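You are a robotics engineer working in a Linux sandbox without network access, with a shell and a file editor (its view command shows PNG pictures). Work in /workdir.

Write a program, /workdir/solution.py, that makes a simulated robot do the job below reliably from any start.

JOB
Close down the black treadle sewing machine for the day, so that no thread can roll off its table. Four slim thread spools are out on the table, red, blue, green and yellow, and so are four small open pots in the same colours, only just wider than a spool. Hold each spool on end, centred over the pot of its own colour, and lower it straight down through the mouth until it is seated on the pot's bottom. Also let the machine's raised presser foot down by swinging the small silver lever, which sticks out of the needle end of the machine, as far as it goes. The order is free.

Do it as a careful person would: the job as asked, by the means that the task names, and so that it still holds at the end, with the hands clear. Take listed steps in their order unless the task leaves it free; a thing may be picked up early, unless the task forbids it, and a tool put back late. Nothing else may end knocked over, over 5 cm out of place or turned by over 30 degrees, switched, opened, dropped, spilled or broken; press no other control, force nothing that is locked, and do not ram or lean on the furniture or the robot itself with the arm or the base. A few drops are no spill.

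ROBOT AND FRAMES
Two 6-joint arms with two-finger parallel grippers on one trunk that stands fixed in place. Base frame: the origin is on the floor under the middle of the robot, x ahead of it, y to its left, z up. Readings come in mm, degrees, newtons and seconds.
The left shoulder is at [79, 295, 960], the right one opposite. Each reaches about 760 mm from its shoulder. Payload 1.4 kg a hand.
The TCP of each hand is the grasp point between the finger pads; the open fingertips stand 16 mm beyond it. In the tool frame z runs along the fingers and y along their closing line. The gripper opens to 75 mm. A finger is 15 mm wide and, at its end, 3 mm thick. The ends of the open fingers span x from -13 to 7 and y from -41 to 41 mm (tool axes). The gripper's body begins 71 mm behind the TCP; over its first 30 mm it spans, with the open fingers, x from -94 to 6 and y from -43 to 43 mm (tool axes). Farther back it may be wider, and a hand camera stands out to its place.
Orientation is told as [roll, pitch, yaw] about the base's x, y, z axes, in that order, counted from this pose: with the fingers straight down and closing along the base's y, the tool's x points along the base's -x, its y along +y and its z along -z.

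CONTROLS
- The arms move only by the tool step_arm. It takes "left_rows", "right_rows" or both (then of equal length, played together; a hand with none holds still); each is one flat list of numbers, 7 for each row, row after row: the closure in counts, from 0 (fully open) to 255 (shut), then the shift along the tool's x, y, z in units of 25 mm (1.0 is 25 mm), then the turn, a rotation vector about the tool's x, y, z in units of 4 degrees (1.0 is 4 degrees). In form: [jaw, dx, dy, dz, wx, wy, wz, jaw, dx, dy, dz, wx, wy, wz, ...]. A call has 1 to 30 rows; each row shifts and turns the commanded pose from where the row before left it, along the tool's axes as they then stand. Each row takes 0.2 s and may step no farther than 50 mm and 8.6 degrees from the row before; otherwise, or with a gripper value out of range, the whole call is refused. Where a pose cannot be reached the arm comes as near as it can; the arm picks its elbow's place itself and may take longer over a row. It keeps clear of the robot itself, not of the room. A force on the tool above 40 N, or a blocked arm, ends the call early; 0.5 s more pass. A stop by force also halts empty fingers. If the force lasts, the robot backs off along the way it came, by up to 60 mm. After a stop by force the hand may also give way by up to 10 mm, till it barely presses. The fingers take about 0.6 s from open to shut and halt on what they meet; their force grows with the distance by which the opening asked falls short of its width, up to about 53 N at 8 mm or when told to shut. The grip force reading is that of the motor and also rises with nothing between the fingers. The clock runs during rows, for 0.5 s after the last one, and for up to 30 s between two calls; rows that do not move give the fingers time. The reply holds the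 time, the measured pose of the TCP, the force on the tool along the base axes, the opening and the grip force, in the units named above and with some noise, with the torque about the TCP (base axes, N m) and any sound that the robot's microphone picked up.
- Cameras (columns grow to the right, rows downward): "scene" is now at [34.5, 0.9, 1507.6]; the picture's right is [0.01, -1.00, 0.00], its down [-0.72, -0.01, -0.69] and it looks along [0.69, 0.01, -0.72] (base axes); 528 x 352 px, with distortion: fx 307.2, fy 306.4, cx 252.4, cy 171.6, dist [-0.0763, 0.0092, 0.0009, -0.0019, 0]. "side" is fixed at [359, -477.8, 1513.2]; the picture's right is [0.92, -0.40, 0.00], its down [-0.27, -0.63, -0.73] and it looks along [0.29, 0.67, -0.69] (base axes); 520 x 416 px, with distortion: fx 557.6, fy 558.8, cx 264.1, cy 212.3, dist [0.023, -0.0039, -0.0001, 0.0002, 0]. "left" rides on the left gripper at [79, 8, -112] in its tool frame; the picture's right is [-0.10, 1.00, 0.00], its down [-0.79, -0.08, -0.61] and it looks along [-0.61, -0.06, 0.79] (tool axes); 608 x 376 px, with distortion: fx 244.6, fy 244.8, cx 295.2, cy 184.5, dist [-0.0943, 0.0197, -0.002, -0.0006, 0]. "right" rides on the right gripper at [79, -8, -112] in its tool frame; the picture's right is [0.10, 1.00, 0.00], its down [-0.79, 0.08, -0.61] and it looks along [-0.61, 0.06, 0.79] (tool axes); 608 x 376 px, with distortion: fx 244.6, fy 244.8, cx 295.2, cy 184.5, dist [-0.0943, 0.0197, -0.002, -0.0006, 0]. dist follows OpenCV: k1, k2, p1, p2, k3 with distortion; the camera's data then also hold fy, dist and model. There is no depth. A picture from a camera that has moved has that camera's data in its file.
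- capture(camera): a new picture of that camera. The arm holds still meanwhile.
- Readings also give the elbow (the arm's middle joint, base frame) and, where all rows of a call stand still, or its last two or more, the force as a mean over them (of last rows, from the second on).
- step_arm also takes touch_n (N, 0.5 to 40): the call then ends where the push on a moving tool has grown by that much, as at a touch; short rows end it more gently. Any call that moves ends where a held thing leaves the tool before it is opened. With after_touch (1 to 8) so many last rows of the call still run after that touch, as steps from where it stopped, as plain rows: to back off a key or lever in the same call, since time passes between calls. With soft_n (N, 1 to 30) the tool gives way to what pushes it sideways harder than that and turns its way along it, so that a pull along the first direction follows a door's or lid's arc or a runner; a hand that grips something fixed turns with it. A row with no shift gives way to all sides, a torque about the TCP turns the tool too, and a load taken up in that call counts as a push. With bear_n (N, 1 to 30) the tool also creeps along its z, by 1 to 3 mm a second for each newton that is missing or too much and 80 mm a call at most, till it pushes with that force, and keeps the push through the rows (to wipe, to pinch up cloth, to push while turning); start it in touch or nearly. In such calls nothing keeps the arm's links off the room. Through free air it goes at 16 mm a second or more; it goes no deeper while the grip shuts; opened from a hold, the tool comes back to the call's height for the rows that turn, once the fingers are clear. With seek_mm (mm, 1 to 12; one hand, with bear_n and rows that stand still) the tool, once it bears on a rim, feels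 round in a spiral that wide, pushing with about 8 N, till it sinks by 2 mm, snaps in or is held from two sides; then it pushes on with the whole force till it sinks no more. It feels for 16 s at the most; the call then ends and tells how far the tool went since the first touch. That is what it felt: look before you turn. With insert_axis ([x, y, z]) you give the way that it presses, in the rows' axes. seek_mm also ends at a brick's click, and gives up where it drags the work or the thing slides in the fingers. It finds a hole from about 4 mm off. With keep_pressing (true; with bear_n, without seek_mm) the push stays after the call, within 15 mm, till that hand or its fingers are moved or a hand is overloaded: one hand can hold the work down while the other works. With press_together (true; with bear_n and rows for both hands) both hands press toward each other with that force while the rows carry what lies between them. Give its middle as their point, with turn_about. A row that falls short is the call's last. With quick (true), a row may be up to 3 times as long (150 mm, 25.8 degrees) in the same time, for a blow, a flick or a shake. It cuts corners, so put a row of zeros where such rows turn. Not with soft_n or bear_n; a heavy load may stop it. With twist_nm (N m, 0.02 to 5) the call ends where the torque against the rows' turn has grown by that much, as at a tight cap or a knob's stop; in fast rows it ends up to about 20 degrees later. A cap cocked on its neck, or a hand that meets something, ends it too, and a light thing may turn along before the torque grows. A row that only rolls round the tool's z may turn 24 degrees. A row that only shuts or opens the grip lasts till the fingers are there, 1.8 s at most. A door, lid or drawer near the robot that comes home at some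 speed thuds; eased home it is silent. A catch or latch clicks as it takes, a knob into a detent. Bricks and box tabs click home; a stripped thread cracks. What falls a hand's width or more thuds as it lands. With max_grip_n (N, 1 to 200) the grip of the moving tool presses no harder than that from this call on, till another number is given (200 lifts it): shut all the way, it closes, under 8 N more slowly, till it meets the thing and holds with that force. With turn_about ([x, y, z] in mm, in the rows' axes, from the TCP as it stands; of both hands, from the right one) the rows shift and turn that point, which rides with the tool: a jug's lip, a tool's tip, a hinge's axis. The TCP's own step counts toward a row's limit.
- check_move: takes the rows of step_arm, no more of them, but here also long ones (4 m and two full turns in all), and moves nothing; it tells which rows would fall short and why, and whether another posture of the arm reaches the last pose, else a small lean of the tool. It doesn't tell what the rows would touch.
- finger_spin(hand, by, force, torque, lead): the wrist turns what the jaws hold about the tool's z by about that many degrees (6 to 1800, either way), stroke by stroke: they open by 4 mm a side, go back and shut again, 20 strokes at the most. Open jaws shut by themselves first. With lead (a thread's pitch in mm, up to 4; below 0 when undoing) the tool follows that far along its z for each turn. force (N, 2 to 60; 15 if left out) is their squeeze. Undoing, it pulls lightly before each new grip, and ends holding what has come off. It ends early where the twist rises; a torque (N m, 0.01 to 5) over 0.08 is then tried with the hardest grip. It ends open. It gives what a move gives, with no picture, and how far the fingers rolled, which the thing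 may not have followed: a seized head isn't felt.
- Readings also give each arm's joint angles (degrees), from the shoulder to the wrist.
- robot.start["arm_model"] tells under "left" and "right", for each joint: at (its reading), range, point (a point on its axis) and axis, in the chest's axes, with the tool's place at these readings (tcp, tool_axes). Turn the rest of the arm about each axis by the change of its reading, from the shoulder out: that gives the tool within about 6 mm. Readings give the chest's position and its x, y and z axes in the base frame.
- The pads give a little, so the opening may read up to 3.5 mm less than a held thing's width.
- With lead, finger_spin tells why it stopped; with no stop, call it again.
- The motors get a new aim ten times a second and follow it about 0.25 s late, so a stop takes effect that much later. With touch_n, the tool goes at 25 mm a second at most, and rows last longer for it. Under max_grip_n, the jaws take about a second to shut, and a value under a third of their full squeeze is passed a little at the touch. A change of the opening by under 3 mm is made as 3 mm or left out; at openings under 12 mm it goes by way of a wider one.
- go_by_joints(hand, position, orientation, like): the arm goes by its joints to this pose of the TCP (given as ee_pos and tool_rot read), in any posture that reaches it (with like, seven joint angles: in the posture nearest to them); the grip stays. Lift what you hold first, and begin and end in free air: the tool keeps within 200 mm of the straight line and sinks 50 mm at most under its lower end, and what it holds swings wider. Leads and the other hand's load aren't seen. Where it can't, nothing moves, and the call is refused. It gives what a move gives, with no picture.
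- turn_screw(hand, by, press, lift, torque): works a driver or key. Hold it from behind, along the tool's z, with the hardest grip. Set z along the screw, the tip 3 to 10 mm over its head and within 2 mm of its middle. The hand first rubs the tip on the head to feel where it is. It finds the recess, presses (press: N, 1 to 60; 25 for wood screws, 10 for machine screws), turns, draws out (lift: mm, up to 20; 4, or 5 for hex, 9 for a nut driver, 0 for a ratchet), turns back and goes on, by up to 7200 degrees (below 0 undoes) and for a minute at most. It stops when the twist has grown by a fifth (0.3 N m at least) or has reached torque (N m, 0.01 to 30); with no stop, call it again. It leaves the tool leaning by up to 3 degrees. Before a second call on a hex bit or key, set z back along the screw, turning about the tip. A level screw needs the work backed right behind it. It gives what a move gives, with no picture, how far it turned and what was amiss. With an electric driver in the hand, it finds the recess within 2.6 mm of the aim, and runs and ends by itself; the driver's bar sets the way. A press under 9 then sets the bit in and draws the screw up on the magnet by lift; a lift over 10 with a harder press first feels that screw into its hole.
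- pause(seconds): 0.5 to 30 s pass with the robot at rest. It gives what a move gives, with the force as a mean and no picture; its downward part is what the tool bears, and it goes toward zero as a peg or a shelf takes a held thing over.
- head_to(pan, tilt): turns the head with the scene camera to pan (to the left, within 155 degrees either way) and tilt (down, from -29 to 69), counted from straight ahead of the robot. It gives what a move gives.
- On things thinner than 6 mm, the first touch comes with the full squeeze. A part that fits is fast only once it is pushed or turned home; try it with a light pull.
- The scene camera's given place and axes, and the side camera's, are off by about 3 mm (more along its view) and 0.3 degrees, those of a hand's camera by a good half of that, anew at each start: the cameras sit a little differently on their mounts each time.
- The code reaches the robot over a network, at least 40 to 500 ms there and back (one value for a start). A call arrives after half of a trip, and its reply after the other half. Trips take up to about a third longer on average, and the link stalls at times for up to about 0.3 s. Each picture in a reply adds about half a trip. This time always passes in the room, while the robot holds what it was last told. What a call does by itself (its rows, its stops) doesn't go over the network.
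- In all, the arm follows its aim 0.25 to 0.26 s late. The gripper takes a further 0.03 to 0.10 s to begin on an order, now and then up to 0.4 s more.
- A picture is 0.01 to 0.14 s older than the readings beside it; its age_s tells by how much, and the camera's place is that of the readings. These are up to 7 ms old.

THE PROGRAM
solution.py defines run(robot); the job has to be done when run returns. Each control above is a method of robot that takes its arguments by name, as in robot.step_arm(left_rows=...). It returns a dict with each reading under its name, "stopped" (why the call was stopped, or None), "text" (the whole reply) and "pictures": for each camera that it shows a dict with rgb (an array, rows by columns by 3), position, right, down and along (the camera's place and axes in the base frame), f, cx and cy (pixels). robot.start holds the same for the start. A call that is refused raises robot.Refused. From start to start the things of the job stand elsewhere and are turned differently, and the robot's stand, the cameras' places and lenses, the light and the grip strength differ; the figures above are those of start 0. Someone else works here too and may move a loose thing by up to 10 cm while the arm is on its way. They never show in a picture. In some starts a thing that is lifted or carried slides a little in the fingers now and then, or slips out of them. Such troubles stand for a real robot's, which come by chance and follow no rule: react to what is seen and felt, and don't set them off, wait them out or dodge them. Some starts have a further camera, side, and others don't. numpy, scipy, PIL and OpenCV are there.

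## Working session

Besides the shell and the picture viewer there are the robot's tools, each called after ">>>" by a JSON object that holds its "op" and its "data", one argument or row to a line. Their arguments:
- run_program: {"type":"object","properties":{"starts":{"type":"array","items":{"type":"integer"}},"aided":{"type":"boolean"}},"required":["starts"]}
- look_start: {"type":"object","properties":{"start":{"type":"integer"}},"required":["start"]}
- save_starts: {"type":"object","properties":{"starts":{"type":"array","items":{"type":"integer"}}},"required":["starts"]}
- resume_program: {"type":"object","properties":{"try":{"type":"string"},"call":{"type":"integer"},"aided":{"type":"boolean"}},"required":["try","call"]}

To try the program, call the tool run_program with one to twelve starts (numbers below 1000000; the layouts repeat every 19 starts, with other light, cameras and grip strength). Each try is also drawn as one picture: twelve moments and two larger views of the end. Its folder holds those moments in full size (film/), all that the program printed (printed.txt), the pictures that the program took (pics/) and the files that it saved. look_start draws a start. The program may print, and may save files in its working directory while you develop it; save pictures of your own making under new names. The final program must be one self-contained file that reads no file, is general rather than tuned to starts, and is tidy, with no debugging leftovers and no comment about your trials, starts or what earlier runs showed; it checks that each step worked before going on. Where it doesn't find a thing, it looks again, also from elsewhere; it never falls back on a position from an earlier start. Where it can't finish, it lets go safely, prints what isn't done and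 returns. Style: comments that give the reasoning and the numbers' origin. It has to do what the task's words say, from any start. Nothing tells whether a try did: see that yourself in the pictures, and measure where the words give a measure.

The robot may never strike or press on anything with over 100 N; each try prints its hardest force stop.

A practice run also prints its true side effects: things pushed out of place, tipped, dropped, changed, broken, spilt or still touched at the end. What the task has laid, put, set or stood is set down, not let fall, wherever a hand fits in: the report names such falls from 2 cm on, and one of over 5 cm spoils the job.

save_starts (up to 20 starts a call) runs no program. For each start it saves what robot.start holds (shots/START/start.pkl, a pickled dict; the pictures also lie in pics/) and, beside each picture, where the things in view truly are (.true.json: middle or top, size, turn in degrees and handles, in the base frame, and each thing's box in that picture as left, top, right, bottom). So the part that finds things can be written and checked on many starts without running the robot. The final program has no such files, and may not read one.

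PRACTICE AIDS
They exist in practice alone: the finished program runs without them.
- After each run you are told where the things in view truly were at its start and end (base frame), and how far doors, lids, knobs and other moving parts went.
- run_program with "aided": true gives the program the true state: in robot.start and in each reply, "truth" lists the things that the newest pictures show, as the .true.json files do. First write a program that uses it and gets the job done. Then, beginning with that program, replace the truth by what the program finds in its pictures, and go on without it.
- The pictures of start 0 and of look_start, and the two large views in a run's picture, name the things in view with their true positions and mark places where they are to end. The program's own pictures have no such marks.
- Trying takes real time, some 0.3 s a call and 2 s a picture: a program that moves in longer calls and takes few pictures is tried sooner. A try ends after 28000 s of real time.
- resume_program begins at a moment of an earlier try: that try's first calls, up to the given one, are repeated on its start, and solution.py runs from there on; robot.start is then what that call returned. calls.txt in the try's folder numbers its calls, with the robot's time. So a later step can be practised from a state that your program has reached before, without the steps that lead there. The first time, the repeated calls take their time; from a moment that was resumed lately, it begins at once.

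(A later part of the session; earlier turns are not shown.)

```bash
cd /workdir && cat src/c_picture.py src/d_world.py
```

```text
# ---------------------------------------------------------------------------- pictures
def picture_pose(data):
    u, _, vt = np.linalg.svd(np.array([data["right"], data["down"], data["along"]], float).T)
    return frame(data["position"], u @ vt)


def ring_points(rings):
    angles = np.linspace(0, 2 * np.pi, 24, endpoint=False)
    return np.array([[r * np.cos(a), r * np.sin(a), h] for r, h in rings for a in angles])


def probes(radius, heights, arcs):
    """Points on the edge of a round thing's colour as a camera sees it. A row holds the point
    (to the side, to the back, along the axis) and the edge's normal (to the side, upward)."""
    return np.array([[s * radius, 0, h, s, 0] for s in (-1, 1) for h in heights]
                    + [[r * np.cos(a), back * r * np.sin(a), h, up * back * np.cos(a), up * np.sin(a)]
                       for r, h, back, up in arcs for a in np.radians([50, 77, 103, 130])])


SHAPES = {kind: ring_points(rings) for kind, rings in RINGS.items()}
# At its top a spool's colour ends before the pale tube, a pot's behind the mouth.
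PROBES = {"spool": probes(12.2, (9, 17, 25, 33, 41), ((11, 5, -1, -1), (6.5, 53.5, -1, 1))),
          "pot": probes(16.2, (8, 15, 22, 29, 36), ((15.5, 2, -1, -1), (16.4, 38, 1, 1)))}


class Picture:
    """One picture with its lens, and maps of how well each pixel has each colour."""

    def __init__(self, data):
        self.data, self.pose = data, picture_pose(data)
        rgb = np.asarray(data["rgb"], np.float32)
        self.height, self.width = rgb.shape[:2]
        self.rgb = cv2.GaussianBlur(rgb, (0, 0), 0.7)
        self.logs = np.log(self.rgb + 8)
        # Log ratios of red and of blue to green hardly change with light and shade.
        self.hue = self.logs[..., [0, 2]] - self.logs[..., [1]]
        self.maps = {}

    def cast(self, points):
        """The camera's colour cast, from points of the bare table; None if too few show."""
        pixels = self.project(points)[None]
        pale = self.sample(self.logs, pixels)[0].min(axis=1) > 4.3
        if pale.sum() >= 40:
            return np.median(self.sample(self.hue, pixels)[0][pale], axis=0) - TABLE_HUE
        return None

    def balance(self, cast):
        """The limits lie between the cream table, the greys and the things' palest faces."""
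        a, b = np.moveaxis(self.hue - np.float32(cast), 2, 0)
        self.maps = {
            "red": ramp(a, 0.2, 0.4) * ramp(a + b, 0.02, 0.2),
            "blue": ramp(b - a, 0.08, 0.25) * ramp(b, 0.01, 0.1),
            "green": ramp(-a, 0.03, 0.14) * ramp(-b, -0.13, -0.04),
            "yellow": ramp(-b, 0.3, 0.46) * ramp(-a, -0.42, -0.3) * ramp(a, -0.12, -0.02),
            "dark": -self.logs.mean(axis=2),
        }

    def project(self, points):
        """Pixels of points in the camera's frame; those far outside the view go to (-99, -99)."""
        z = np.maximum(points[..., 2], 1.0)
        x, y = points[..., 0] / z, points[..., 1] / z
        r2 = x * x + y * y
        k1, k2, p1, p2, k3 = self.data.get("dist", np.zeros(5))
        gain = 1 + r2 * (k1 + r2 * (k2 + r2 * k3))
        u = self.data["f"] * (x * gain + 2 * p1 * x * y + p2 * (r2 + 2 * x * x)) + self.data["cx"]
        v = (self.data.get("fy", self.data["f"])
             * (y * gain + p1 * (r2 + 2 * y * y) + 2 * p2 * x * y) + self.data["cy"])
        return np.where((r2 < 9)[..., None], np.stack([u, v], -1), -99.0)

    @staticmethod
    def sample(image, pixels, smooth=cv2.INTER_LINEAR):
        """Values at an array (rows, columns, 2) of pixels; zero outside the picture."""
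        return cv2.remap(image, pixels.astype(np.float32), None, smooth)

    def cover(self, points):
        """Mask of the convex hull of points in the camera's frame."""
        mask = np.zeros((self.height, self.width), np.uint8)
        pixels = self.project(points)
        pixels = pixels[pixels[:, 0] != -99]
        if len(pixels) > 2:
            cv2.fillConvexPoly(mask, cv2.convexHull(pixels.round().astype(np.int32)), 1)
        return mask

    def outline(self, pose, kind):
        """Points along the silhouette of a round thing, in its frame, and their normals."""
        points = SHAPES[kind]
        pixels = self.project(apply(pose, points))
        if (pixels[:, 0] == -99).any():
            return np.zeros((0, 3)), np.zeros((0, 2))
        hull = cv2.convexHull(pixels.astype(np.float32), returnPoints=False)[:, 0]
        sides = pixels[np.roll(hull, -1)] - pixels[hull]
        ends = np.r_[0, np.cumsum(np.linalg.norm(sides, axis=1) + 1e-9)]
        along = np.linspace(0, ends[-1], min(120, int(ends[-1] / 1.5) + 1), endpoint=False)
        k = np.searchsorted(ends, along, "right") - 1
        part = ((along - ends[k]) / (ends[k + 1] - ends[k]))[:, None]
        return (points[hull[k]] * (1 - part) + points[np.roll(hull, -1)[k]] * part,
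                unit(sides[k, ::-1] * [1, -1]))

    def curve(self, pose, points, tangents, outward):
        """Normals in the picture of a fixed edge, given by points in the thing's frame."""
        pixels = self.project(apply(pose, points))
        normals = unit(self.project(apply(pose, points + tangents)) - pixels)[:, ::-1] * [1, -1]
        away = self.project(apply(pose, points + outward)) - pixels
        return points, normals * np.sign((normals * away).sum(axis=1))[:, None]

    def edges(self, colour, pixels, normals, reach):
        """Offset along each normal of the sharp edge where the colour ends (nan for none), and
        whether that tells anything: before a ground of the same colour no edge is to be had."""
        t = np.arange(-reach - 6, reach + 6.01, 0.5)
        lines = pixels[:, None] + t[None, :, None] * normals[:, None]
        rgb = self.sample(self.rgb, lines, cv2.INTER_CUBIC)
        member = self.sample(self.maps[colour], lines)
        k = np.arange(12, len(t) - 12)
        # A glossy side pales towards its rim, so the colour is sought up to 6 px inside.
        drop = np.clip(np.max([member[:, k - j] for j in (3, 6, 9, 12)], axis=0)
                       - np.mean([member[:, k + j] for j in (3, 4, 5, 6)], axis=0), 0, 1)
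        slope = np.zeros(member.shape)
        slope[:, 1:-1] = np.linalg.norm(rgb[:, 2:] - rgb[:, :-2], axis=2)
        peak = (slope[:, k] >= slope[:, k - 1]) & (slope[:, k] > slope[:, k + 1])
        sharp = np.clip(slope[:, k] - (slope[:, k - 4] + slope[:, k + 4]) / 2, 0, None)
        score = (drop * np.sqrt(sharp) * peak * (slope[:, k] > 4) * (drop > 0.35)
                 * np.exp(-(t[k] / reach) ** 2))
        row, best = np.arange(len(pixels)), k[score.argmax(axis=1)]
        a, b, c = (slope[row, best + j] for j in (-1, 0, 1))
        offset = t[best] + 0.25 * (a - c) / np.minimum(a - 2 * b + c, -1e-6)
        found = score.max(axis=1) > 0
        return np.where(found, offset, np.nan), found | (member[:, t > reach + 3].mean(axis=1) < 0.5)

    def match(self, kind, colour, feet, axes, clear):
        """For many guesses of a thing's foot and axis in the camera's frame: by how much more
        the colour lies just inside the silhouette than just outside (1 at best), and the share
        of the silhouette that is in clear view."""
        table = PROBES[kind]
        view = feet + axes * table[:, 2].mean()
        pixel = np.linalg.norm(view, axis=1)[:, None, None] / self.data["f"]
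        side = unit(np.cross(axes, view))
        up = unit(np.cross(view, side))
        back = np.cross(side, axes) * np.sign((np.cross(side, axes) * up).sum(axis=1))[:, None]
        points = feet[:, None] + table[:, :3] @ np.stack([side, back, axes], 1)
        normals = table[:, 3:] @ np.stack([side, up], 1)
        # Blur against the pale table eats into the colour, so the inner margin is the wider.
        inside = self.project(points - normals * np.maximum(2.4, 2.4 * pixel))
        outside = self.project(points + normals * np.maximum(2.0, 1.2 * pixel))
        shown = self.sample(clear, inside) * self.sample(clear, outside)
        gain = self.sample(self.maps[colour], inside) - self.sample(self.maps[colour], outside)
        return (gain * shown).sum(axis=1) / (shown.sum(axis=1) + 2), shown.mean(axis=1)

    def overhead(self, camera, image, xs, ys, z):
        """The image laid out on the level plane at height z, with x along its rows."""
        x, y = np.meshgrid(xs, ys)
        points = np.stack([x, y, np.full(x.shape, z)], -1)
        return self.sample(image, self.project(apply(inverse(camera), points)))


# ---------------------------------------------------------------------------- the estimate
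class Thing:
    """A spool, a pot or the machine. Its pose is anchor, then six entries of the state;
    the anchor is in the base frame, or in the camera's frame of the arm that holds it."""

    def __init__(self, kind, colour, first):
        self.kind, self.colour, self.state = kind, colour, np.arange(first, first + 6)
        self.anchor, self.holder, self.seated = None, None, False
        self.name = "machine" if kind == "machine" else f"{colour} {kind}"


class World:
    """Kalman filter over the errors of the robot's readings and the poses of the things."""

    # Standard deviations, from comparing the joint readings with poses fitted to pictures.
    OFFSET = np.array([0.7, 0.7, 0.7, 1.5, 2.5, 3.0])     # each joint's steady error
    PLAY = np.array([0.1, 0.15, 0.15, 0.3, 0.35, 0.35])   # its backlash and flex,
    PLAY_TRAVEL = np.array([2, 8, 8, 8, 2, 2.0])          # renewed over this much travel
    MOUNT = np.array([2, 2, 2, 0.4, 0.4, 0.4])
    HEAD = np.array([2.5, 2.5, 4, 0.3, 0.3, 0.3])
    STANDING = np.array([1, 1, 0, 0, 0, 0.0])

    def __init__(self, robot, arms):
        self.robot, self.arms = robot, arms
        self.head = np.arange(6)
        self.errors = {"left": np.arange(6, 24).reshape(3, 6),    # offset, play, mount
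                       "right": np.arange(24, 42).reshape(3, 6)}
        self.spools = {c: Thing("spool", c, 42 + 6 * k) for k, c in enumerate(COLOURS)}
        self.pots = {c: Thing("pot", c, 66 + 6 * k) for k, c in enumerate(COLOURS)}
        self.machine = Thing("machine", "dark", 90)
        self.jar = None
        # Blur lets the pale table eat into every outline, by about 0.4 px as the camera may be.
        self.swelling = {"scene": 96, "left": 97, "right": 98}
        arm = np.r_[self.OFFSET, self.PLAY, self.MOUNT]
        self.x = np.r_[np.zeros(96), [-0.4] * 3]
        self.P = np.diag(np.r_[self.HEAD, arm, arm, np.zeros(54), [0.2] * 3] ** 2)
        self.last_q = {side: arm.q for side, arm in arms.items()}
        self.random = np.random.default_rng(0)
        self.casts = dict.fromkeys(("scene", *arms), (0, 0))
        self.picture = None

    @property
    def things(self):
        return [t for t in (*self.spools.values(), *self.pots.values()) if t.anchor is not None]

    # ---- poses under a state
    def camera(self, name, x=None):
        x = self.x if x is None else x
        if name == "scene":
            return self.picture.pose @ twist(x[self.head])
        arm, (offset, play, mount) = self.arms[name], x[self.errors[name]]
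        return arm.fk(arm.q + offset + play) @ arm.mount @ twist(mount)

    def tool(self, arm):
        """Where the TCP truly is: the fingers are taken to sit rigidly before the camera."""
        return self.camera(arm.side) @ inverse(arm.mount)

    def joints_for(self, arm, pose):
        """The joint readings at which the TCP truly has this pose."""
        offset, play, mount = self.x[self.errors[arm.side]]
        return arm.ik(pose @ arm.mount @ inverse(arm.mount @ twist(mount))) - offset - play

    def tool_at(self, arm, q):
        offset, play, mount = self.x[self.errors[arm.side]]
        return arm.fk(q + offset + play) @ arm.mount @ twist(mount) @ inverse(arm.mount)

    def pose(self, thing, x=None):
        x = self.x if x is None else x
        pose = thing.anchor @ twist(x[thing.state])
        return self.camera(thing.holder, x) @ pose if thing.holder else pose

    def foot(self, thing):
        return self.pose(thing)[:3, 3]

    def on_table(self, points):
        """Which points lie over the open table before and beside the machine."""
        x, y, _ = apply(inverse(self.pose(self.machine)), points).T
        free = (y < BED_Y[0] - 5) | ((x < BED_X[0] - 5) & (y < 20))
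        if self.jar is not None:
            free &= np.linalg.norm((points - self.jar)[:, :2], axis=1) > JAR_R
        return free & (abs(x) < 420) & (y > TABLE_FRONT + 4)

    # ---- changes of the state
    def place(self, thing, pose, spread, holder=None):
        """Start a thing's estimate afresh at this pose in the base frame."""
        thing.holder = holder
        thing.anchor = inverse(self.camera(holder)) @ pose if holder else pose
        self.x[thing.state] = 0
        self.P[thing.state, :] = self.P[:, thing.state] = 0
        self.loosen(thing, spread)

    def loosen(self, thing, spread):
        """Allow for a move by this much. A held spool swings about the grip."""
        ways = np.eye(6) * spread
        if thing.holder:
            ways[:3] += np.cross(GRIP_POINT, np.radians(ways[3:]), axisb=0, axisc=0)
        self.P[np.ix_(thing.state, thing.state)] += ways @ ways.T

    def attach(self, thing, side):
        """Let a thing ride with a hand, keeping what is known of its pose. Its y axis is
        turned along the closing line, so that its ways of sliding are entries of the state."""
        self.follow_arms()
        pose = self.pose(thing)
        y = pose[:3, :3].T @ self.tool(self.arms[side])[:3, 1]
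        spin = twist(np.r_[0, 0, 0, 0, 0, np.degrees(np.arctan2(-y[0], y[1]))])
        anchor = inverse(self.camera(side)) @ pose @ spin

        def in_hand(x):
            return untwist(inverse(self.camera(side, x) @ anchor) @ self.pose(thing, x) @ spin)

        change = np.eye(len(self.x))
        change[thing.state] = jacobian(in_hand, self.x, self.columns(side, [thing]))[1]
        self.P = change @ self.P @ change.T
        self.x[thing.state] = 0
        thing.anchor, thing.holder = anchor, side

    def follow_arms(self):
        for side, arm in self.arms.items():
            keep = np.exp(-abs(arm.q - self.last_q[side]) / self.PLAY_TRAVEL)
            play = self.errors[side][1]
            self.x[play] *= keep
            self.P[play, :] *= keep[:, None]
            self.P[:, play] *= keep
            self.P[play, play] += (1 - keep ** 2) * self.PLAY ** 2
            self.last_q[side] = arm.q

    def columns(self, name, things):
        """The entries of the state that bear on this camera's view of these things."""
        sides = {name, *(t.holder for t in things)} & set(self.arms)
        parts = ([self.head] * (name == "scene") + [self.errors[s].ravel() for s in sides]
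                 + [t.state for t in things])
        return [k for k in np.concatenate(parts) if self.P[k, k] > 0]

    # ---- looking
    def capture(self, name):
        self.name = name
        self.picture = Picture(self.robot.capture(camera=name)["pictures"][name])
        self.follow_arms()
        if self.machine.anchor is not None:
            cast = self.picture.cast(apply(self.seen_from(self.machine), BARE_TABLE))
            self.casts[name] = self.casts[name] if cast is None else cast
        self.picture.balance(self.casts[name])
        self.blocked = np.zeros((self.picture.height, self.picture.width), np.uint8)
        for side, arm in self.arms.items():
            view = inverse(self.camera(name)) @ self.tool(arm)
            for part, points in hand_points(side, arm.opening).items():
                if side != name or part in ("finger", "other finger", "body"):
                    self.blocked |= self.picture.cover(apply(view, points))

    def seen_from(self, thing, x=None):
        return inverse(self.camera(self.name, x)) @ self.pose(thing, x)

    def clear_views(self, x):
        """For each thing, the pixels where neither a hand nor another thing spoils its edge."""
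        poses = {t: self.seen_from(t, x) for t in self.things}
        covers = {t: self.picture.cover(apply(p, SHAPES[t.kind])) for t, p in poses.items()}
        far = {t: np.linalg.norm(apply(p, 25 * UP)) for t, p in poses.items()}
        views = {}
        for thing in (*self.spools.values(), *self.pots.values(), self.machine):
            hidden = self.blocked * (thing.holder != self.name)
            for other, cover in covers.items():
                if other is not thing and (far[other] < far.get(thing, np.inf)
                                           or other.colour == thing.colour):
                    hidden = hidden | cover
            hidden = cv2.dilate(hidden.astype(np.uint8), np.ones((5, 5), np.uint8))
            hidden[:4], hidden[-4:], hidden[:, :4], hidden[:, -4:] = 1, 1, 1, 1
            views[thing] = 1 - hidden.astype(np.float32)
        return views

    def contours(self, thing, pose, clear):
        """The edges to look for: (map, points in the thing's frame, normals in the picture)."""
        picture, found = self.picture, []
        if thing.kind == "machine":  # the front and the left edge of the black bed
            for ends, along, out in (
                    ([[BED_X[0] + 5, BED_Y[0], 1], [230, BED_Y[0], 1]], [1, 0, 0], [0, -1, 0]),
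                    ([[BED_X[0], BED_Y[0] + 5, 1], [BED_X[0], -10, 1]], [0, 1, 0], [-1, 0, 0])):
                found.append(("dark", *picture.curve(pose, np.linspace(*ends, 40), along, out)))
        else:
            found.append((thing.colour, *picture.outline(pose, thing.kind)))
        eye = inverse(pose)[:3, 3]
        if thing.kind == "spool":  # the pale tube breaks the coloured outline
            clear = clear * (1 - cv2.dilate(picture.cover(apply(pose, SHAPES["core"])),
                                            np.ones((3, 3), np.uint8)))
        if thing.kind == "pot" and self.name != "scene" and eye[2] - POT_H > 0.2 * np.hypot(*eye[:2]):
            angles = np.arctan2(eye[1], eye[0]) + np.linspace(-1, 1, 20)  # the mouth's near edge
            out = np.stack([np.cos(angles), np.sin(angles), 0 * angles], 1)
            found.append(("dark", *picture.curve(pose, MOUTH_R * out + POT_H * UP,
                                                 np.cross(UP, out), out)))
        for colour, points, normals in found:
            if len(points):
                pixels = picture.project(apply(pose, points))
                shown = picture.sample(clear, pixels[None])[0] > 0.5
                if shown.sum() >= 5:
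                    yield colour, points[shown], normals[shown], pixels[shown]

    def fit(self, things, x, reaches):
        """Iterated update by the things' edges, beginning at x. Returns the new state, its
        covariance, and for each thing in view the counts of edge points (fitting, sought)."""
        picture, views = self.picture, self.clear_views(x)
        for reach in reaches:
            H, gradient, counts = np.zeros(self.P.shape), np.zeros(len(x)), {}
            for thing in things:
                pose = self.seen_from(thing, x)
                parts = [(points, normals, *picture.edges(colour, pixels, normals, reach))
                         for colour, points, normals, pixels
                         in self.contours(thing, pose, views[thing])]
                if not parts:
                    continue
                points, normals, offsets, telling = (np.concatenate(p) for p in zip(*parts))
                offsets -= x[self.swelling[self.name]]
                counts[thing] = (int((abs(offsets) < 1.5).sum()), int(telling.sum()))
                if np.isfinite(offsets).sum() < max(5, 0.25 * telling.sum()):
                    continue
                weights = np.nan_to_num(1 / (1 + (offsets / (0.35 * reach)) ** 2)) / 0.8 ** 2
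                by_pose = jacobian(lambda v: (picture.project(apply(pose @ twist(v), points))
                                              * normals).sum(axis=1), np.zeros(6), range(6))[1]
                J = by_pose @ jacobian(lambda y: untwist(inverse(pose) @ self.seen_from(thing, y)),
                                       x, self.columns(self.name, [thing]))[1]
                J[:, self.swelling[self.name]] = 1
                # Errors that a whole outline shares: a shift and a swelling by gloss and blur,
                # a little of its size, and a width, a taper and a length that depend on its
                # facets. In its own hand's camera a spool shows the same errors every time.
                round_thing, along = thing.kind != "machine", points[:, 2] / 25 - 1
                width = 0.015 * (by_pose[:, :2] * points[:, :2]).sum(axis=1) * round_thing
                shape = np.column_stack([np.full(len(points), 0.3), width, width * along,
                                         0.3 * by_pose[:, 2] * along * round_thing])
                shared = np.column_stack([0.25 * normals, shape * (4 if thing.holder == self.name else 1),
                                          0.003 * by_pose[:, :3] @ inverse(pose)[:3, 3]])
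                weighted = shared * weights[:, None]
                W = np.diag(weights) - weighted @ np.linalg.solve(
                    shared.T @ weighted + np.eye(shared.shape[1]), weighted.T)
                H += J.T @ W @ J
                gradient += J.T @ W @ np.nan_to_num(offsets)
            P = np.linalg.solve(np.eye(len(x)) + self.P @ H, self.P)
            x = self.x + P @ (H @ (x - self.x) + gradient)
        return x, (P + P.T) / 2, counts

    def aim(self, things):
        """The state whose hand camera lays the things best over their colours: a random search
        within the camera's uncertainty, for where that is too wide for the search for edges."""
        camera = self.camera(self.name)
        _, J = jacobian(lambda x: untwist(inverse(camera) @ self.camera(self.name, x)),
                        self.x, self.columns(self.name, []))
        spread = J @ self.P @ J.T
        root, best = np.linalg.cholesky(spread), np.zeros(6)
        if np.trace(spread[3:, 3:]) < 1.5 ** 2:
            return self.x
        whole = np.ones((self.picture.height, self.picture.width), np.float32)
        for width, count in ((1.3, 3000), (0.4, 600), (0.15, 400)):
            guesses = best + width * self.random.standard_normal((count, 6))
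            guesses[0] = best
            moves = np.array([inverse(twist(root @ g)) for g in guesses])
            total = -0.02 * (guesses ** 2).sum(axis=1)
            for thing in things:
                poses = moves @ self.seen_from(thing)
                total += self.picture.match(thing.kind, thing.colour, poses[:, :3, 3],
                                            poses[:, :3, 2], whole)[0]
            best = guesses[total.argmax()]
        return self.x + self.P @ J.T @ np.linalg.solve(spread, root @ best)

    def best_of(self, thing, poses, clear, x=None):
        """Scores of guesses at a thing's pose in the base frame."""
        poses = inverse(self.camera(self.name, x)) @ poses
        score, shown = self.picture.match(thing.kind, thing.colour, poses[:, :3, 3],
                                          poses[:, :3, 2], clear)
        return score * (shown > 0.3)

    @staticmethod
    def grid(centre, half, step):
        """Upright poses on a square grid round a point."""
        ticks = np.arange(-half, half + step / 2, step)
        poses = np.tile(frame(centre), (len(ticks) ** 2, 1, 1))
        poses[:, :2, 3] += list(itertools.product(ticks, ticks))
        return poses

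    def refit(self, thing, x, pose, spread):
        """Fit one thing alone, as if moved by this spread, from this pose and with the camera as
        x has it. Changes nothing; returns its counts of edge points and its part of the state."""
        kept = self.x, self.P
        self.x, self.P, start = x, np.zeros(self.P.shape), x.copy()
        self.loosen(thing, spread)
        start[thing.state] = untwist(twist(x[thing.state]) @ inverse(self.pose(thing, x)) @ pose)
        fitted, _, counts = self.fit([thing], start, (8, 5, 3, 2))
        self.x, self.P = kept
        return *counts.get(thing, (0, 0)), fitted[thing.state]

    def recheck(self, thing, x, clear, good, sought):
        """Do a thing's edges fit plainly better somewhere else? Then let it have moved there."""
        pose, gone = self.pose(thing, x), good < 0.45 * sought
        if thing.holder:  # it may slide along itself, or swing about the grip near its top
            grip, spread = frame(GRIP_POINT), [2.5, 0.5, 5, 1, 7, 0]
            guesses = np.array([pose @ grip @ twist([ahead, 0, up, 0, swing, 0]) @ inverse(grip)
                                for ahead in (-6, -3, 0, 3, 6) for up in range(-16, 9, 2)
                                for swing in range(-24, 25, 4)])
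        else:
            guesses, spread = self.grid(pose[:3, 3], 120 if gone else 21, 3), 50 * self.STANDING
            guesses = guesses[self.on_table(guesses[:, :3, 3]) | (not gone)]
        scores = self.best_of(thing, np.r_[[pose], guesses], clear, x)[1:]
        starts = [pose] + [guesses[k] for k in np.argsort(scores)[-1:] if scores[k] > 0.5]
        # An outline must not fit better merely by hiding behind something.
        share, state = max(((fits / max(shown, 0.8 * sought, 25), state) for fits, shown, state
                            in (self.refit(thing, x, start, spread) for start in starts)),
                           key=lambda fit: fit[0])
        if share < max(0.65, good / sought + 0.15):
            return False
        self.loosen(thing, spread)
        x[thing.state] = state
        return True

    def look(self, name):
        """Take a picture and correct the estimate. Returns the things that were seen and those
        that were in clear view but not there."""
        self.capture(name)
        for thing in self.things:  # a held spool may creep; the rest only sway on their facets
            self.loosen(thing, [0.1, 0.05, 0.3, 0.1, 0.4, 0] if thing.holder
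                        else 0.05 * self.STANDING)
        standing = [t for t in self.things if not t.holder]
        x = self.x if name == "scene" else self.aim(standing)
        things = self.things + [self.machine] * (self.machine.anchor is not None)
        x, P, counts = self.fit(things, x, (9, 6, 4, 2.5, 2))
        views = self.clear_views(x)
        self.moved = [t for t, (good, sought) in counts.items()
                      if t is not self.machine and not t.seated and t.holder in (None, name)
                      and sought >= 18 and good < 0.78 * sought
                      and self.recheck(t, x, views[t], good, sought)]
        if self.moved:
            x, P, counts = self.fit(things, x, (7, 5, 3.5, 2.5, 2))
        seen = {t for t, (good, sought) in counts.items() if good >= max(8, 0.45 * sought)}
        missing = {t for t, (good, sought) in counts.items() if sought >= 25 and good < 0.3 * sought}
        if missing:  # stray edges near a thing that is not there must not bend the estimate
            x, P, _ = self.fit([t for t in things if t not in missing], x, (4, 2.5, 2))
        self.x, self.P, self.counts = x, P, counts
        return seen, missing
```

```bash
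cd /workdir && cat src/e_survey.py src/f_plan.py
```

```text
# ---------------------------------------------------------------------------- the survey
def find_machine(world):
    """Pose of the machine in the head's picture, or None: a black bed edged with two rows of
    gold diamonds, with pale table before it and at its needle end."""
    picture, step = world.picture, 4.0
    xs, ys = np.arange(100, 1500, step), np.arange(-900, 900, step)
    light = -picture.maps["dark"] + np.percentile(picture.maps["dark"], 10)
    gold = picture.maps["yellow"]
    black, pale = ramp(-light, 0.6, 1.1) * (1 - gold), ramp(light, -0.8, -0.4)
    layers = [picture.overhead(world.camera("scene"), layer.astype(np.float32), xs, ys,
                               TABLE + BED_H) for layer in (black, pale, gold)]
    half = 400
    x, y = np.meshgrid(*[np.arange(-half, half + 1, step)] * 2)
    best = (0.0, None)
    for yaw in range(-180, 1, 3):  # its front faces the robot
        axes = turn([0, 0, yaw])
        u, w = x * axes[0, 0] + y * axes[1, 0], x * axes[0, 1] + y * axes[1, 1]

        def patch(us, ws):
            inside = ((u > us[0]) & (u < us[1]) & (w > ws[0]) & (w < ws[1])).astype(np.float32)
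            return inside / inside.sum()

        rows = sum(patch((-15, 335), (row - 4, row + 4)) for row in GOLD_ROWS_Y)
        beside = sum(patch((-15, 335), (row - 18, row - 10)) for row in GOLD_ROWS_Y)
        inner = patch((BED_X[0], 0), (-95, 0)) + patch((0, 330), (-95, -60))
        outer = (patch((BED_X[0] - 25, BED_X[0] - 3), (BED_Y[0], -20))
                 + patch((BED_X[0], 240), (BED_Y[0] - 22, BED_Y[0] - 3)))
        score = sum(cv2.matchTemplate(layer, model, cv2.TM_CCORR) for layer, model
                    in zip(layers, ((inner - outer) / 4, (outer - inner) / 4, (rows - beside) / 2)))
        row, column = np.unravel_index(score.argmax(), score.shape)
        if score.max() > best[0]:
            best = (score.max(), frame([xs[column] + half, ys[row] + half, TABLE], axes))
    return best[1] if best[0] > 0.82 else None


def find_jar(world):
    """Foot of the tall clear jar, or None. It shows by its mouth, a thin bright ring."""
    picture, step = world.picture, 2.0
    xs, ys = np.arange(200, 1200, step), np.arange(-750, 750, step)
    light = picture.overhead(world.camera("scene"), -picture.maps["dark"], xs, ys, TABLE + JAR_H)
    light = cv2.GaussianBlur(light, (0, 0), 0.8)
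    votes = np.zeros(light.shape, np.float32)
    angles = np.linspace(0, 2 * np.pi, 32, endpoint=False)
    for angle in angles:
        def at(radius):
            move = np.float32([[1, 0, -radius * np.cos(angle) / step],
                               [0, 1, -radius * np.sin(angle) / step]])
            return cv2.warpAffine(light, move, light.shape[::-1])
        votes += ramp(at(JAR_MOUTH_R) - np.maximum(at(JAR_MOUTH_R - 8), at(JAR_MOUTH_R + 8)),
                      0, 0.1) / len(angles)
    row, column = np.unravel_index(votes.argmax(), votes.shape)
    return np.array([xs[column], ys[row], TABLE]) if votes.max() > 0.45 else None


def find_standing(world, thing):
    """Score and pose of the likeliest place of a spool or pot that stands on the table.
    The things themselves score 0.6 to 0.9, look-alikes under 0.5."""
    picture, view = world.picture, inverse(world.camera(world.name))

    def at(name, feet, height):
        pixels = picture.project(apply(view, feet + height * UP))
        return np.concatenate([picture.sample(picture.maps[name], part[None])[0]
                               for part in np.array_split(pixels, 10)])

    poses = world.grid([620, 0, TABLE], 440, 2.5)
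    poses = poses[world.on_table(poses[:, :3, 3])]
    poses = poses[at(thing.colour, poses[:, :3, 3], 22) > 0.3][:30000]
    if world.jar is not None:  # it holds coloured thread, which seems to stand behind it
        eye = inverse(view)[:3, 3]
        rays, jar = (poses[:, :3, 3] - eye)[:, :2], (world.jar - eye)[:2]
        nearest = np.clip(rays @ jar / (rays ** 2).sum(axis=1), 0, 1)[:, None] * rays
        poses = poses[np.linalg.norm(nearest - jar, axis=1) > JAR_R]
    if len(poses) < 10:
        return 0, None
    scores = world.best_of(thing, poses, world.clear_views(world.x)[thing])
    # From above, a spool shows an even side and its pale tube, a pot its dark inside.
    wall, upper, mouth, top = (at("dark", poses[:, :3, 3], h) for h in (2, 28, POT_H, SPOOL_H))
    if thing.kind == "spool":
        likeness = ramp(upper - top, 0, 0.35) * ramp(wall - upper, -0.45, -0.15)
    else:
        likeness = ramp(mouth - wall, -0.35, 0)
    scores = scores * (0.3 + 0.7 * likeness)
    return scores.max(), poses[scores.argmax()]


def find_things(world):
    """Find in the newest picture what has no place yet. A pot may pass for its spool and the
    other way round, so both orders of finding them are tried."""
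    for colour in COLOURS:
        wanted = [t for t in (world.pots[colour], world.spools[colour]) if t.anchor is None]
        tried = []
        for order in itertools.permutations(wanted):
            found = []
            for thing in order:
                score, pose = find_standing(world, thing)
                if score > 0.52:
                    world.place(thing, pose, 0)
                    found.append((score, thing, pose))
            tried.append(found)
            for thing in order:
                thing.anchor = None
        for _, thing, pose in max(tried, key=lambda found: sum(f[0] for f in found)):
            world.place(thing, pose, 7 * World.STANDING)


# ---------------------------------------------------------------------------- planning
OPEN = 44.0        # jaws round a spool: 10 mm to spare on each side
GRIP_DEPTH = 18.0  # a seated spool stands 22 mm out of its pot; the fingers take 18 of them
LEVER_OPEN = 29.0  # jaws round the lever's paddle; wider ones would meet the tension knob
LEAN = 7.0         # as a spool enters its pot, so that the near edge of its foot leads the way
PITCHES = (30, 35, 40, 45, 50, 55, 60, 64)  # raised fingers reach farther, but lower the camera


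def holding(foot, yaw, pitch):
    """Pose of the TCP that has an upright spool, standing on this point, by its top."""
    axes = hand_axes(yaw, pitch)
    ahead = unit(axes[:, 2] * [1, 1, 0])
    # The pads touch the spool along a line, which is longest near their lowest corner.
    corner = foot + (SPOOL_H - GRIP_DEPTH) * UP + ahead * np.interp(pitch, (30, 60), (1, 4))
    return frame(corner - axes @ [7, 0, 16], axes)


def bearing(start, end):
    return np.degrees(np.arctan2(end[1] - start[1], end[0] - start[0]))


def hull(arm, opening=None):
    return np.vstack(list(hand_points(arm.side, opening or arm.opening).values()))


def column_gap(points, foot, radius, height):
    """Least distance of points from an upright cylinder; negative inside it."""
    out = np.linalg.norm(points[:, :2] - foot[:2], axis=1) - radius
    up = points[:, 2] - foot[2] - height
    return np.where((out > 0) & (up > 0), np.hypot(out, up), np.maximum(out, up)).min()


def thing_gap(world, points, thing):
    size = (SPOOL_R, SPOOL_H) if thing.kind == "spool" else (POT_R, POT_H)
    return column_gap(points, world.foot(thing), *size)


def fixed_gap(world, points, boxes=MACHINE_BOXES):
    """Least distance of points from the table, the machine and the jar."""
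    local = apply(inverse(world.pose(world.machine)), points)[:, None]
    beyond = np.maximum(boxes[:, 0] - local, local - boxes[:, 1])
    gaps = [points[:, 2].min() - TABLE,
            (np.linalg.norm(beyond.clip(0), axis=2) + beyond.max(axis=2).clip(None, 0)).min()]
    if world.jar is not None:
        gaps.append(column_gap(points, world.jar, JAR_R, JAR_H))
    return min(gaps)


def gap(world, points, but=(), boxes=MACHINE_BOXES):
    return min([fixed_gap(world, points, boxes)]
               + [thing_gap(world, points, t) for t in world.things
                  if t not in but and not t.holder])


def hand_gap(points, others):
    """Distance between two hands, less what lies between their points."""
    return np.linalg.norm(points[::3, None] - others[::3], axis=2).min() - 25


def sight_line(pose, arm, foot):
    return np.linspace(apply(pose, LENS[arm.side]), foot + 12 * UP, 16)[:-2]


def want(value, enough, scale):
    """Cost of falling short."""
    return (np.clip(enough - value, 0, None) / scale) ** 2


def stances(world, arm, thing, pitches=PITCHES):
    """The ways to hold a spool at this spool's or pot's place, as (pitch, yaw, cost, and the
    further cost that comes from each other spool, each pot, and each pot once it is filled)."""
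    foot, body, found = world.foot(thing), hull(arm, OPEN), []
    others = [(t, False, world.foot(t), *((SPOOL_R, SPOOL_H) if t.kind == "spool"
                                         else (POT_R, POT_H)))
              for t in world.things if not t.holder]
    others += [(t, True, world.foot(t), SPOOL_R, SPOOL_H + POT_FLOOR)
               for t in world.things if t.kind == "pot"]
    for pitch, aside in itertools.product(pitches, range(-48, 49, 6)):
        pose = holding(foot, bearing(arm.base, foot) + aside, pitch)
        slack = min(arm.slack(world.joints_for(arm, shifted(pose, h * UP))) for h in (0, 65))
        if slack < 1:
            continue
        points, line = apply(pose, body), sight_line(pose, arm, foot)
        room = fixed_gap(world, np.vstack([points, points + 45 * UP, points + 90 * UP]))
        cost = pitch / 10 + abs(aside) / 30 + want(slack, 13, 3) + crowding(room - 3)
        extra = {(t, filled): crowding(column_gap(points, *shape))
                 + min(2, want(column_gap(line, *shape), 12, 12))
                 for t, filled, *shape in others if t is not thing}
        found.append((pitch, bearing(arm.base, foot) + aside, cost, extra))
    return found


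def crowding(room):
    return want(room, 22, 5) + 100 * (room < 3)


def cheapest(world, options, colour, filled):
    """For each pitch the best of the stances, as (cost, yaw), once these colours are done."""
    best = {}
    for pitch, yaw, cost, extra in options:
        for (other, as_filled), more in extra.items():
            if other.kind == "spool":
                cost += more * (other.colour not in filled and other.colour != colour)
            else:
                cost += more * (not as_filled or other.colour in filled)
        best[pitch] = min(best.get(pitch, (np.inf,)), (cost, yaw))
    return best


def plan(world, colours):
    """Choose the order in which the hands have most room, and return its first step:
    (colour, arm, pitch, yaw at the spool, yaw at the pot). The pitch stays the same from the
    table to the pot, so that the spool stays upright."""
    options = {(t, arm): stances(world, arm, t) for c in colours
               for t in (world.spools[c], world.pots[c]) for arm in world.arms.values()}
    done = frozenset(c for c in COLOURS if world.spools[c].seated)

    @functools.cache
    def step(colour, filled):
        ways = [(1000, None)]
        for arm in world.arms.values():
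            take, put = (cheapest(world, options[t, arm], colour, filled)
                         for t in (world.spools[colour], world.pots[colour]))
            ways += [(take[p][0] + put[p][0], (colour, arm, p, take[p][1], put[p][1]))
                     for p in take if p in put]
        return min(ways, key=lambda way: way[0])

    order = min(itertools.permutations(colours), key=lambda order: sum(
        step(c, done | frozenset(order[:k]))[0] * (1 - 0.01 * k) for k, c in enumerate(order)))
    cost, first = step(order[0], done)
    if cost > 100:
        raise Trouble(f"no hand has the reach and the room for the {order[0]} spool and pot")
    return first


def lookout(world, arm, spots, busy):
    """Pose from which this hand's camera watches the spots across the view of the other hand,
    which works at the poses `busy`. A single camera tells distance poorly."""
    other = arm.partner
    work = np.vstack([apply(shifted(p, h * UP), hull(other, OPEN)) for p in busy for h in (0, 90)])
    body, middle, ways = hull(arm, 75), np.mean(spots, axis=0), []
    for away, aside, pitch, height in itertools.product(
            (280, 330, 390, 460), range(-45, 46, 15), (30, 45), (170, 230)):
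        yaw = bearing(arm.base, middle) + aside
        axes = hand_axes(yaw, pitch)
        lens = middle - away * unit(axes[:, 2] * [1, 1, 0]) + height * UP
        pose = frame(lens - axes @ LENS[arm.side], axes)
        if arm.slack(world.joints_for(arm, pose)) < 6:
            continue
        points = apply(pose, body)
        across = min(abs(np.cross(axes[:, 1], p[:3, 1])[2]) for p in busy)
        cost = (away / 100 + height / 150 + want(across, 1, 0.3)
                + crowding((gap(world, points) - 15) / 2) + crowding((hand_gap(points, work) - 40) / 3))
        for spot in spots:
            line = sight_line(pose, arm, spot)
            near = [t for t in world.things if np.linalg.norm((world.foot(t) - spot)[:2]) < 10]
            cost += min(3, want(gap(world, line + 10 * UP, near), 15, 8))
        ways.append((cost, pose))
    cost, pose = min(ways, key=lambda way: way[0], default=(np.inf, None))
    return pose if cost < 100 else None


def paddle(world, angle):
    """Pose of the paddle's middle when the lever is swung down by this angle."""
    return world.pose(world.machine) @ frame(PIVOT, turn([angle, 0, 0])) @ frame(PADDLE)


def pinching(world, stance, angle):
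    """Pose of the TCP that holds the paddle across its width, and the sine of the angle by which
    the pads lie askew on it. The fingers keep their direction, so the paddle pivots between
    them; the closing line may slant across the paddle, which lets them come from the side."""
    fingers, slant = stance
    middle = paddle(world, angle)
    across = middle[:3, :3] @ turn([0, slant, 0])[:, 0]
    y = unit(across - (across @ fingers) * fingers)
    y *= -np.sign(np.cross(y, fingers)[2])  # the camera hangs below the hand
    axes = np.array([np.cross(y, fingers), y, fingers]).T
    return frame(apply(middle, np.array([-1, -3.0, 0])) - axes @ [-1, 0, 10], axes), abs(across @ fingers)


def drawn_back(pose):
    return shifted(pose, -70 * pose[:3, 2])


def lever_stance(world):
    """The arm and the stance with the most reach and room for swinging the lever."""
    spot, ways = paddle(world, LEVER_SWING)[:3, 3], [(100, None, None)]
    for arm in world.arms.values():
        wide, narrow = hull(arm, LEVER_OPEN), hull(arm, 18)
        for aside, pitch, slant in itertools.product(range(-42, 43, 7), range(40, 86, 5),
                                                     range(-48, 49, 8)):
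            stance = hand_axes(bearing(arm.base, spot) + aside, pitch)[:, 2], slant
            poses, askew = zip(*(pinching(world, stance, LEVER_SWING * t) for t in (1, 0.5, 0)))
            if max(askew) > 0.4:
                continue
            ends = (poses[0], poses[2], drawn_back(poses[0]), drawn_back(poses[2]))
            slack = min(arm.slack(world.joints_for(arm, pose)) for pose in ends)
            if slack < 2:
                continue
            points = np.vstack([apply(pose, wide) for pose in ends] + [apply(poses[1], narrow)])
            room = min(thing_gap(world, points, t) for t in world.things)
            ways.append((crowding(room) + want(fixed_gap(world, points, MACHINE_BOXES[:-1]), 8, 1.5)
                         + want(slack, 16, 6) + (askew[0] / 0.1) ** 2 + (askew[2] / 0.15) ** 2
                         + (slant / 30) ** 2, arm, stance))
    _, arm, stance = min(ways, key=lambda way: way[0])
    if arm is None:
        raise Trouble("no hand has the reach and the room for the lever")
    return arm, stance


def eased(rows):
    """Shares of a way that start and end softly, for the soft joints would swing."""
    return (1 - np.cos(np.linspace(0, np.pi, int(1.6 * rows) + 3)[1:])) / 2


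def joint_line(arm, start, end, pace):
    """Joint angles from start to end, at most `pace` mm or so a row."""
    change = untwist(inverse(arm.fk(start)) @ arm.fk(end))
    rows = max(np.linalg.norm(change[:3]) / pace, abs(end - start).max() * 7 / pace)
    return list(start + eased(rows)[:, None] * (end - start))


def straight_line(world, arm, goal, pace):
    """Joint angles that take the TCP to a pose near by along a straight line."""
    here = world.tool(arm)
    shift, spin = goal[:3, 3] - here[:3, 3], untwist(inverse(here) @ goal)[3:]
    rows = max(np.linalg.norm(shift), 5 * np.linalg.norm(spin)) / pace
    return [world.joints_for(arm, frame(here[:3, 3] + t * shift, here[:3, :3] @ turn(t * spin)))
            for t in eased(rows)]


def route(world, arm, goal):
    """Joint angles that take the hand, and what it holds, to a pose: straight if that leaves
    room, else by way of places that are higher and nearer to the shoulder."""
    other = arm.partner
    body, beside, pace = hull(arm), apply(world.tool(other), hull(other)), 25
    for spool in world.spools.values():
        if spool.holder == arm.side:
            in_hand = inverse(world.tool(arm)) @ world.pose(spool)
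            body, pace = np.vstack([body, apply(in_hand, SHAPES["spool"])]), 14

    def room(q):
        points = apply(world.tool_at(arm, q), body)
        return min(gap(world, points), hand_gap(points, beside))

    def aloft(pose, back, height):
        ahead = unit(pose[:3, 2] * [1, 1, 0])
        return shifted(pose, max(0, height - pose[2, 3]) * UP - back * ahead)

    here, ways = world.tool(arm), []
    enough = min(30, room(arm.q) - 1, room(world.joints_for(arm, goal)) - 1)
    for steps in ([], [(0, 900)], [(0, 900), (100, 940)], [(60, 0), (160, 960)],
                  [(0, 900), (150, 960), (200, 1080)]):
        poses = [aloft(here, *s) for s in steps] + [aloft(goal, *s) for s in steps[::-1]] + [goal]
        knots = [arm.q] + [world.joints_for(arm, p) for p in poses]
        if min(arm.slack(q) for q in knots[1:]) > -3:
            path = sum((joint_line(arm, a, b, pace) for a, b in zip(knots, knots[1:])), [])
            ways.append((min(min(map(room, path)), enough), path))
            if ways[-1][0] == enough:
                break
    least, path = max(ways, key=lambda way: way[0], default=(-np.inf, None))
    if least < min(5, enough):
        raise Trouble(f"the {arm.side} hand has no free way")
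    return path
```

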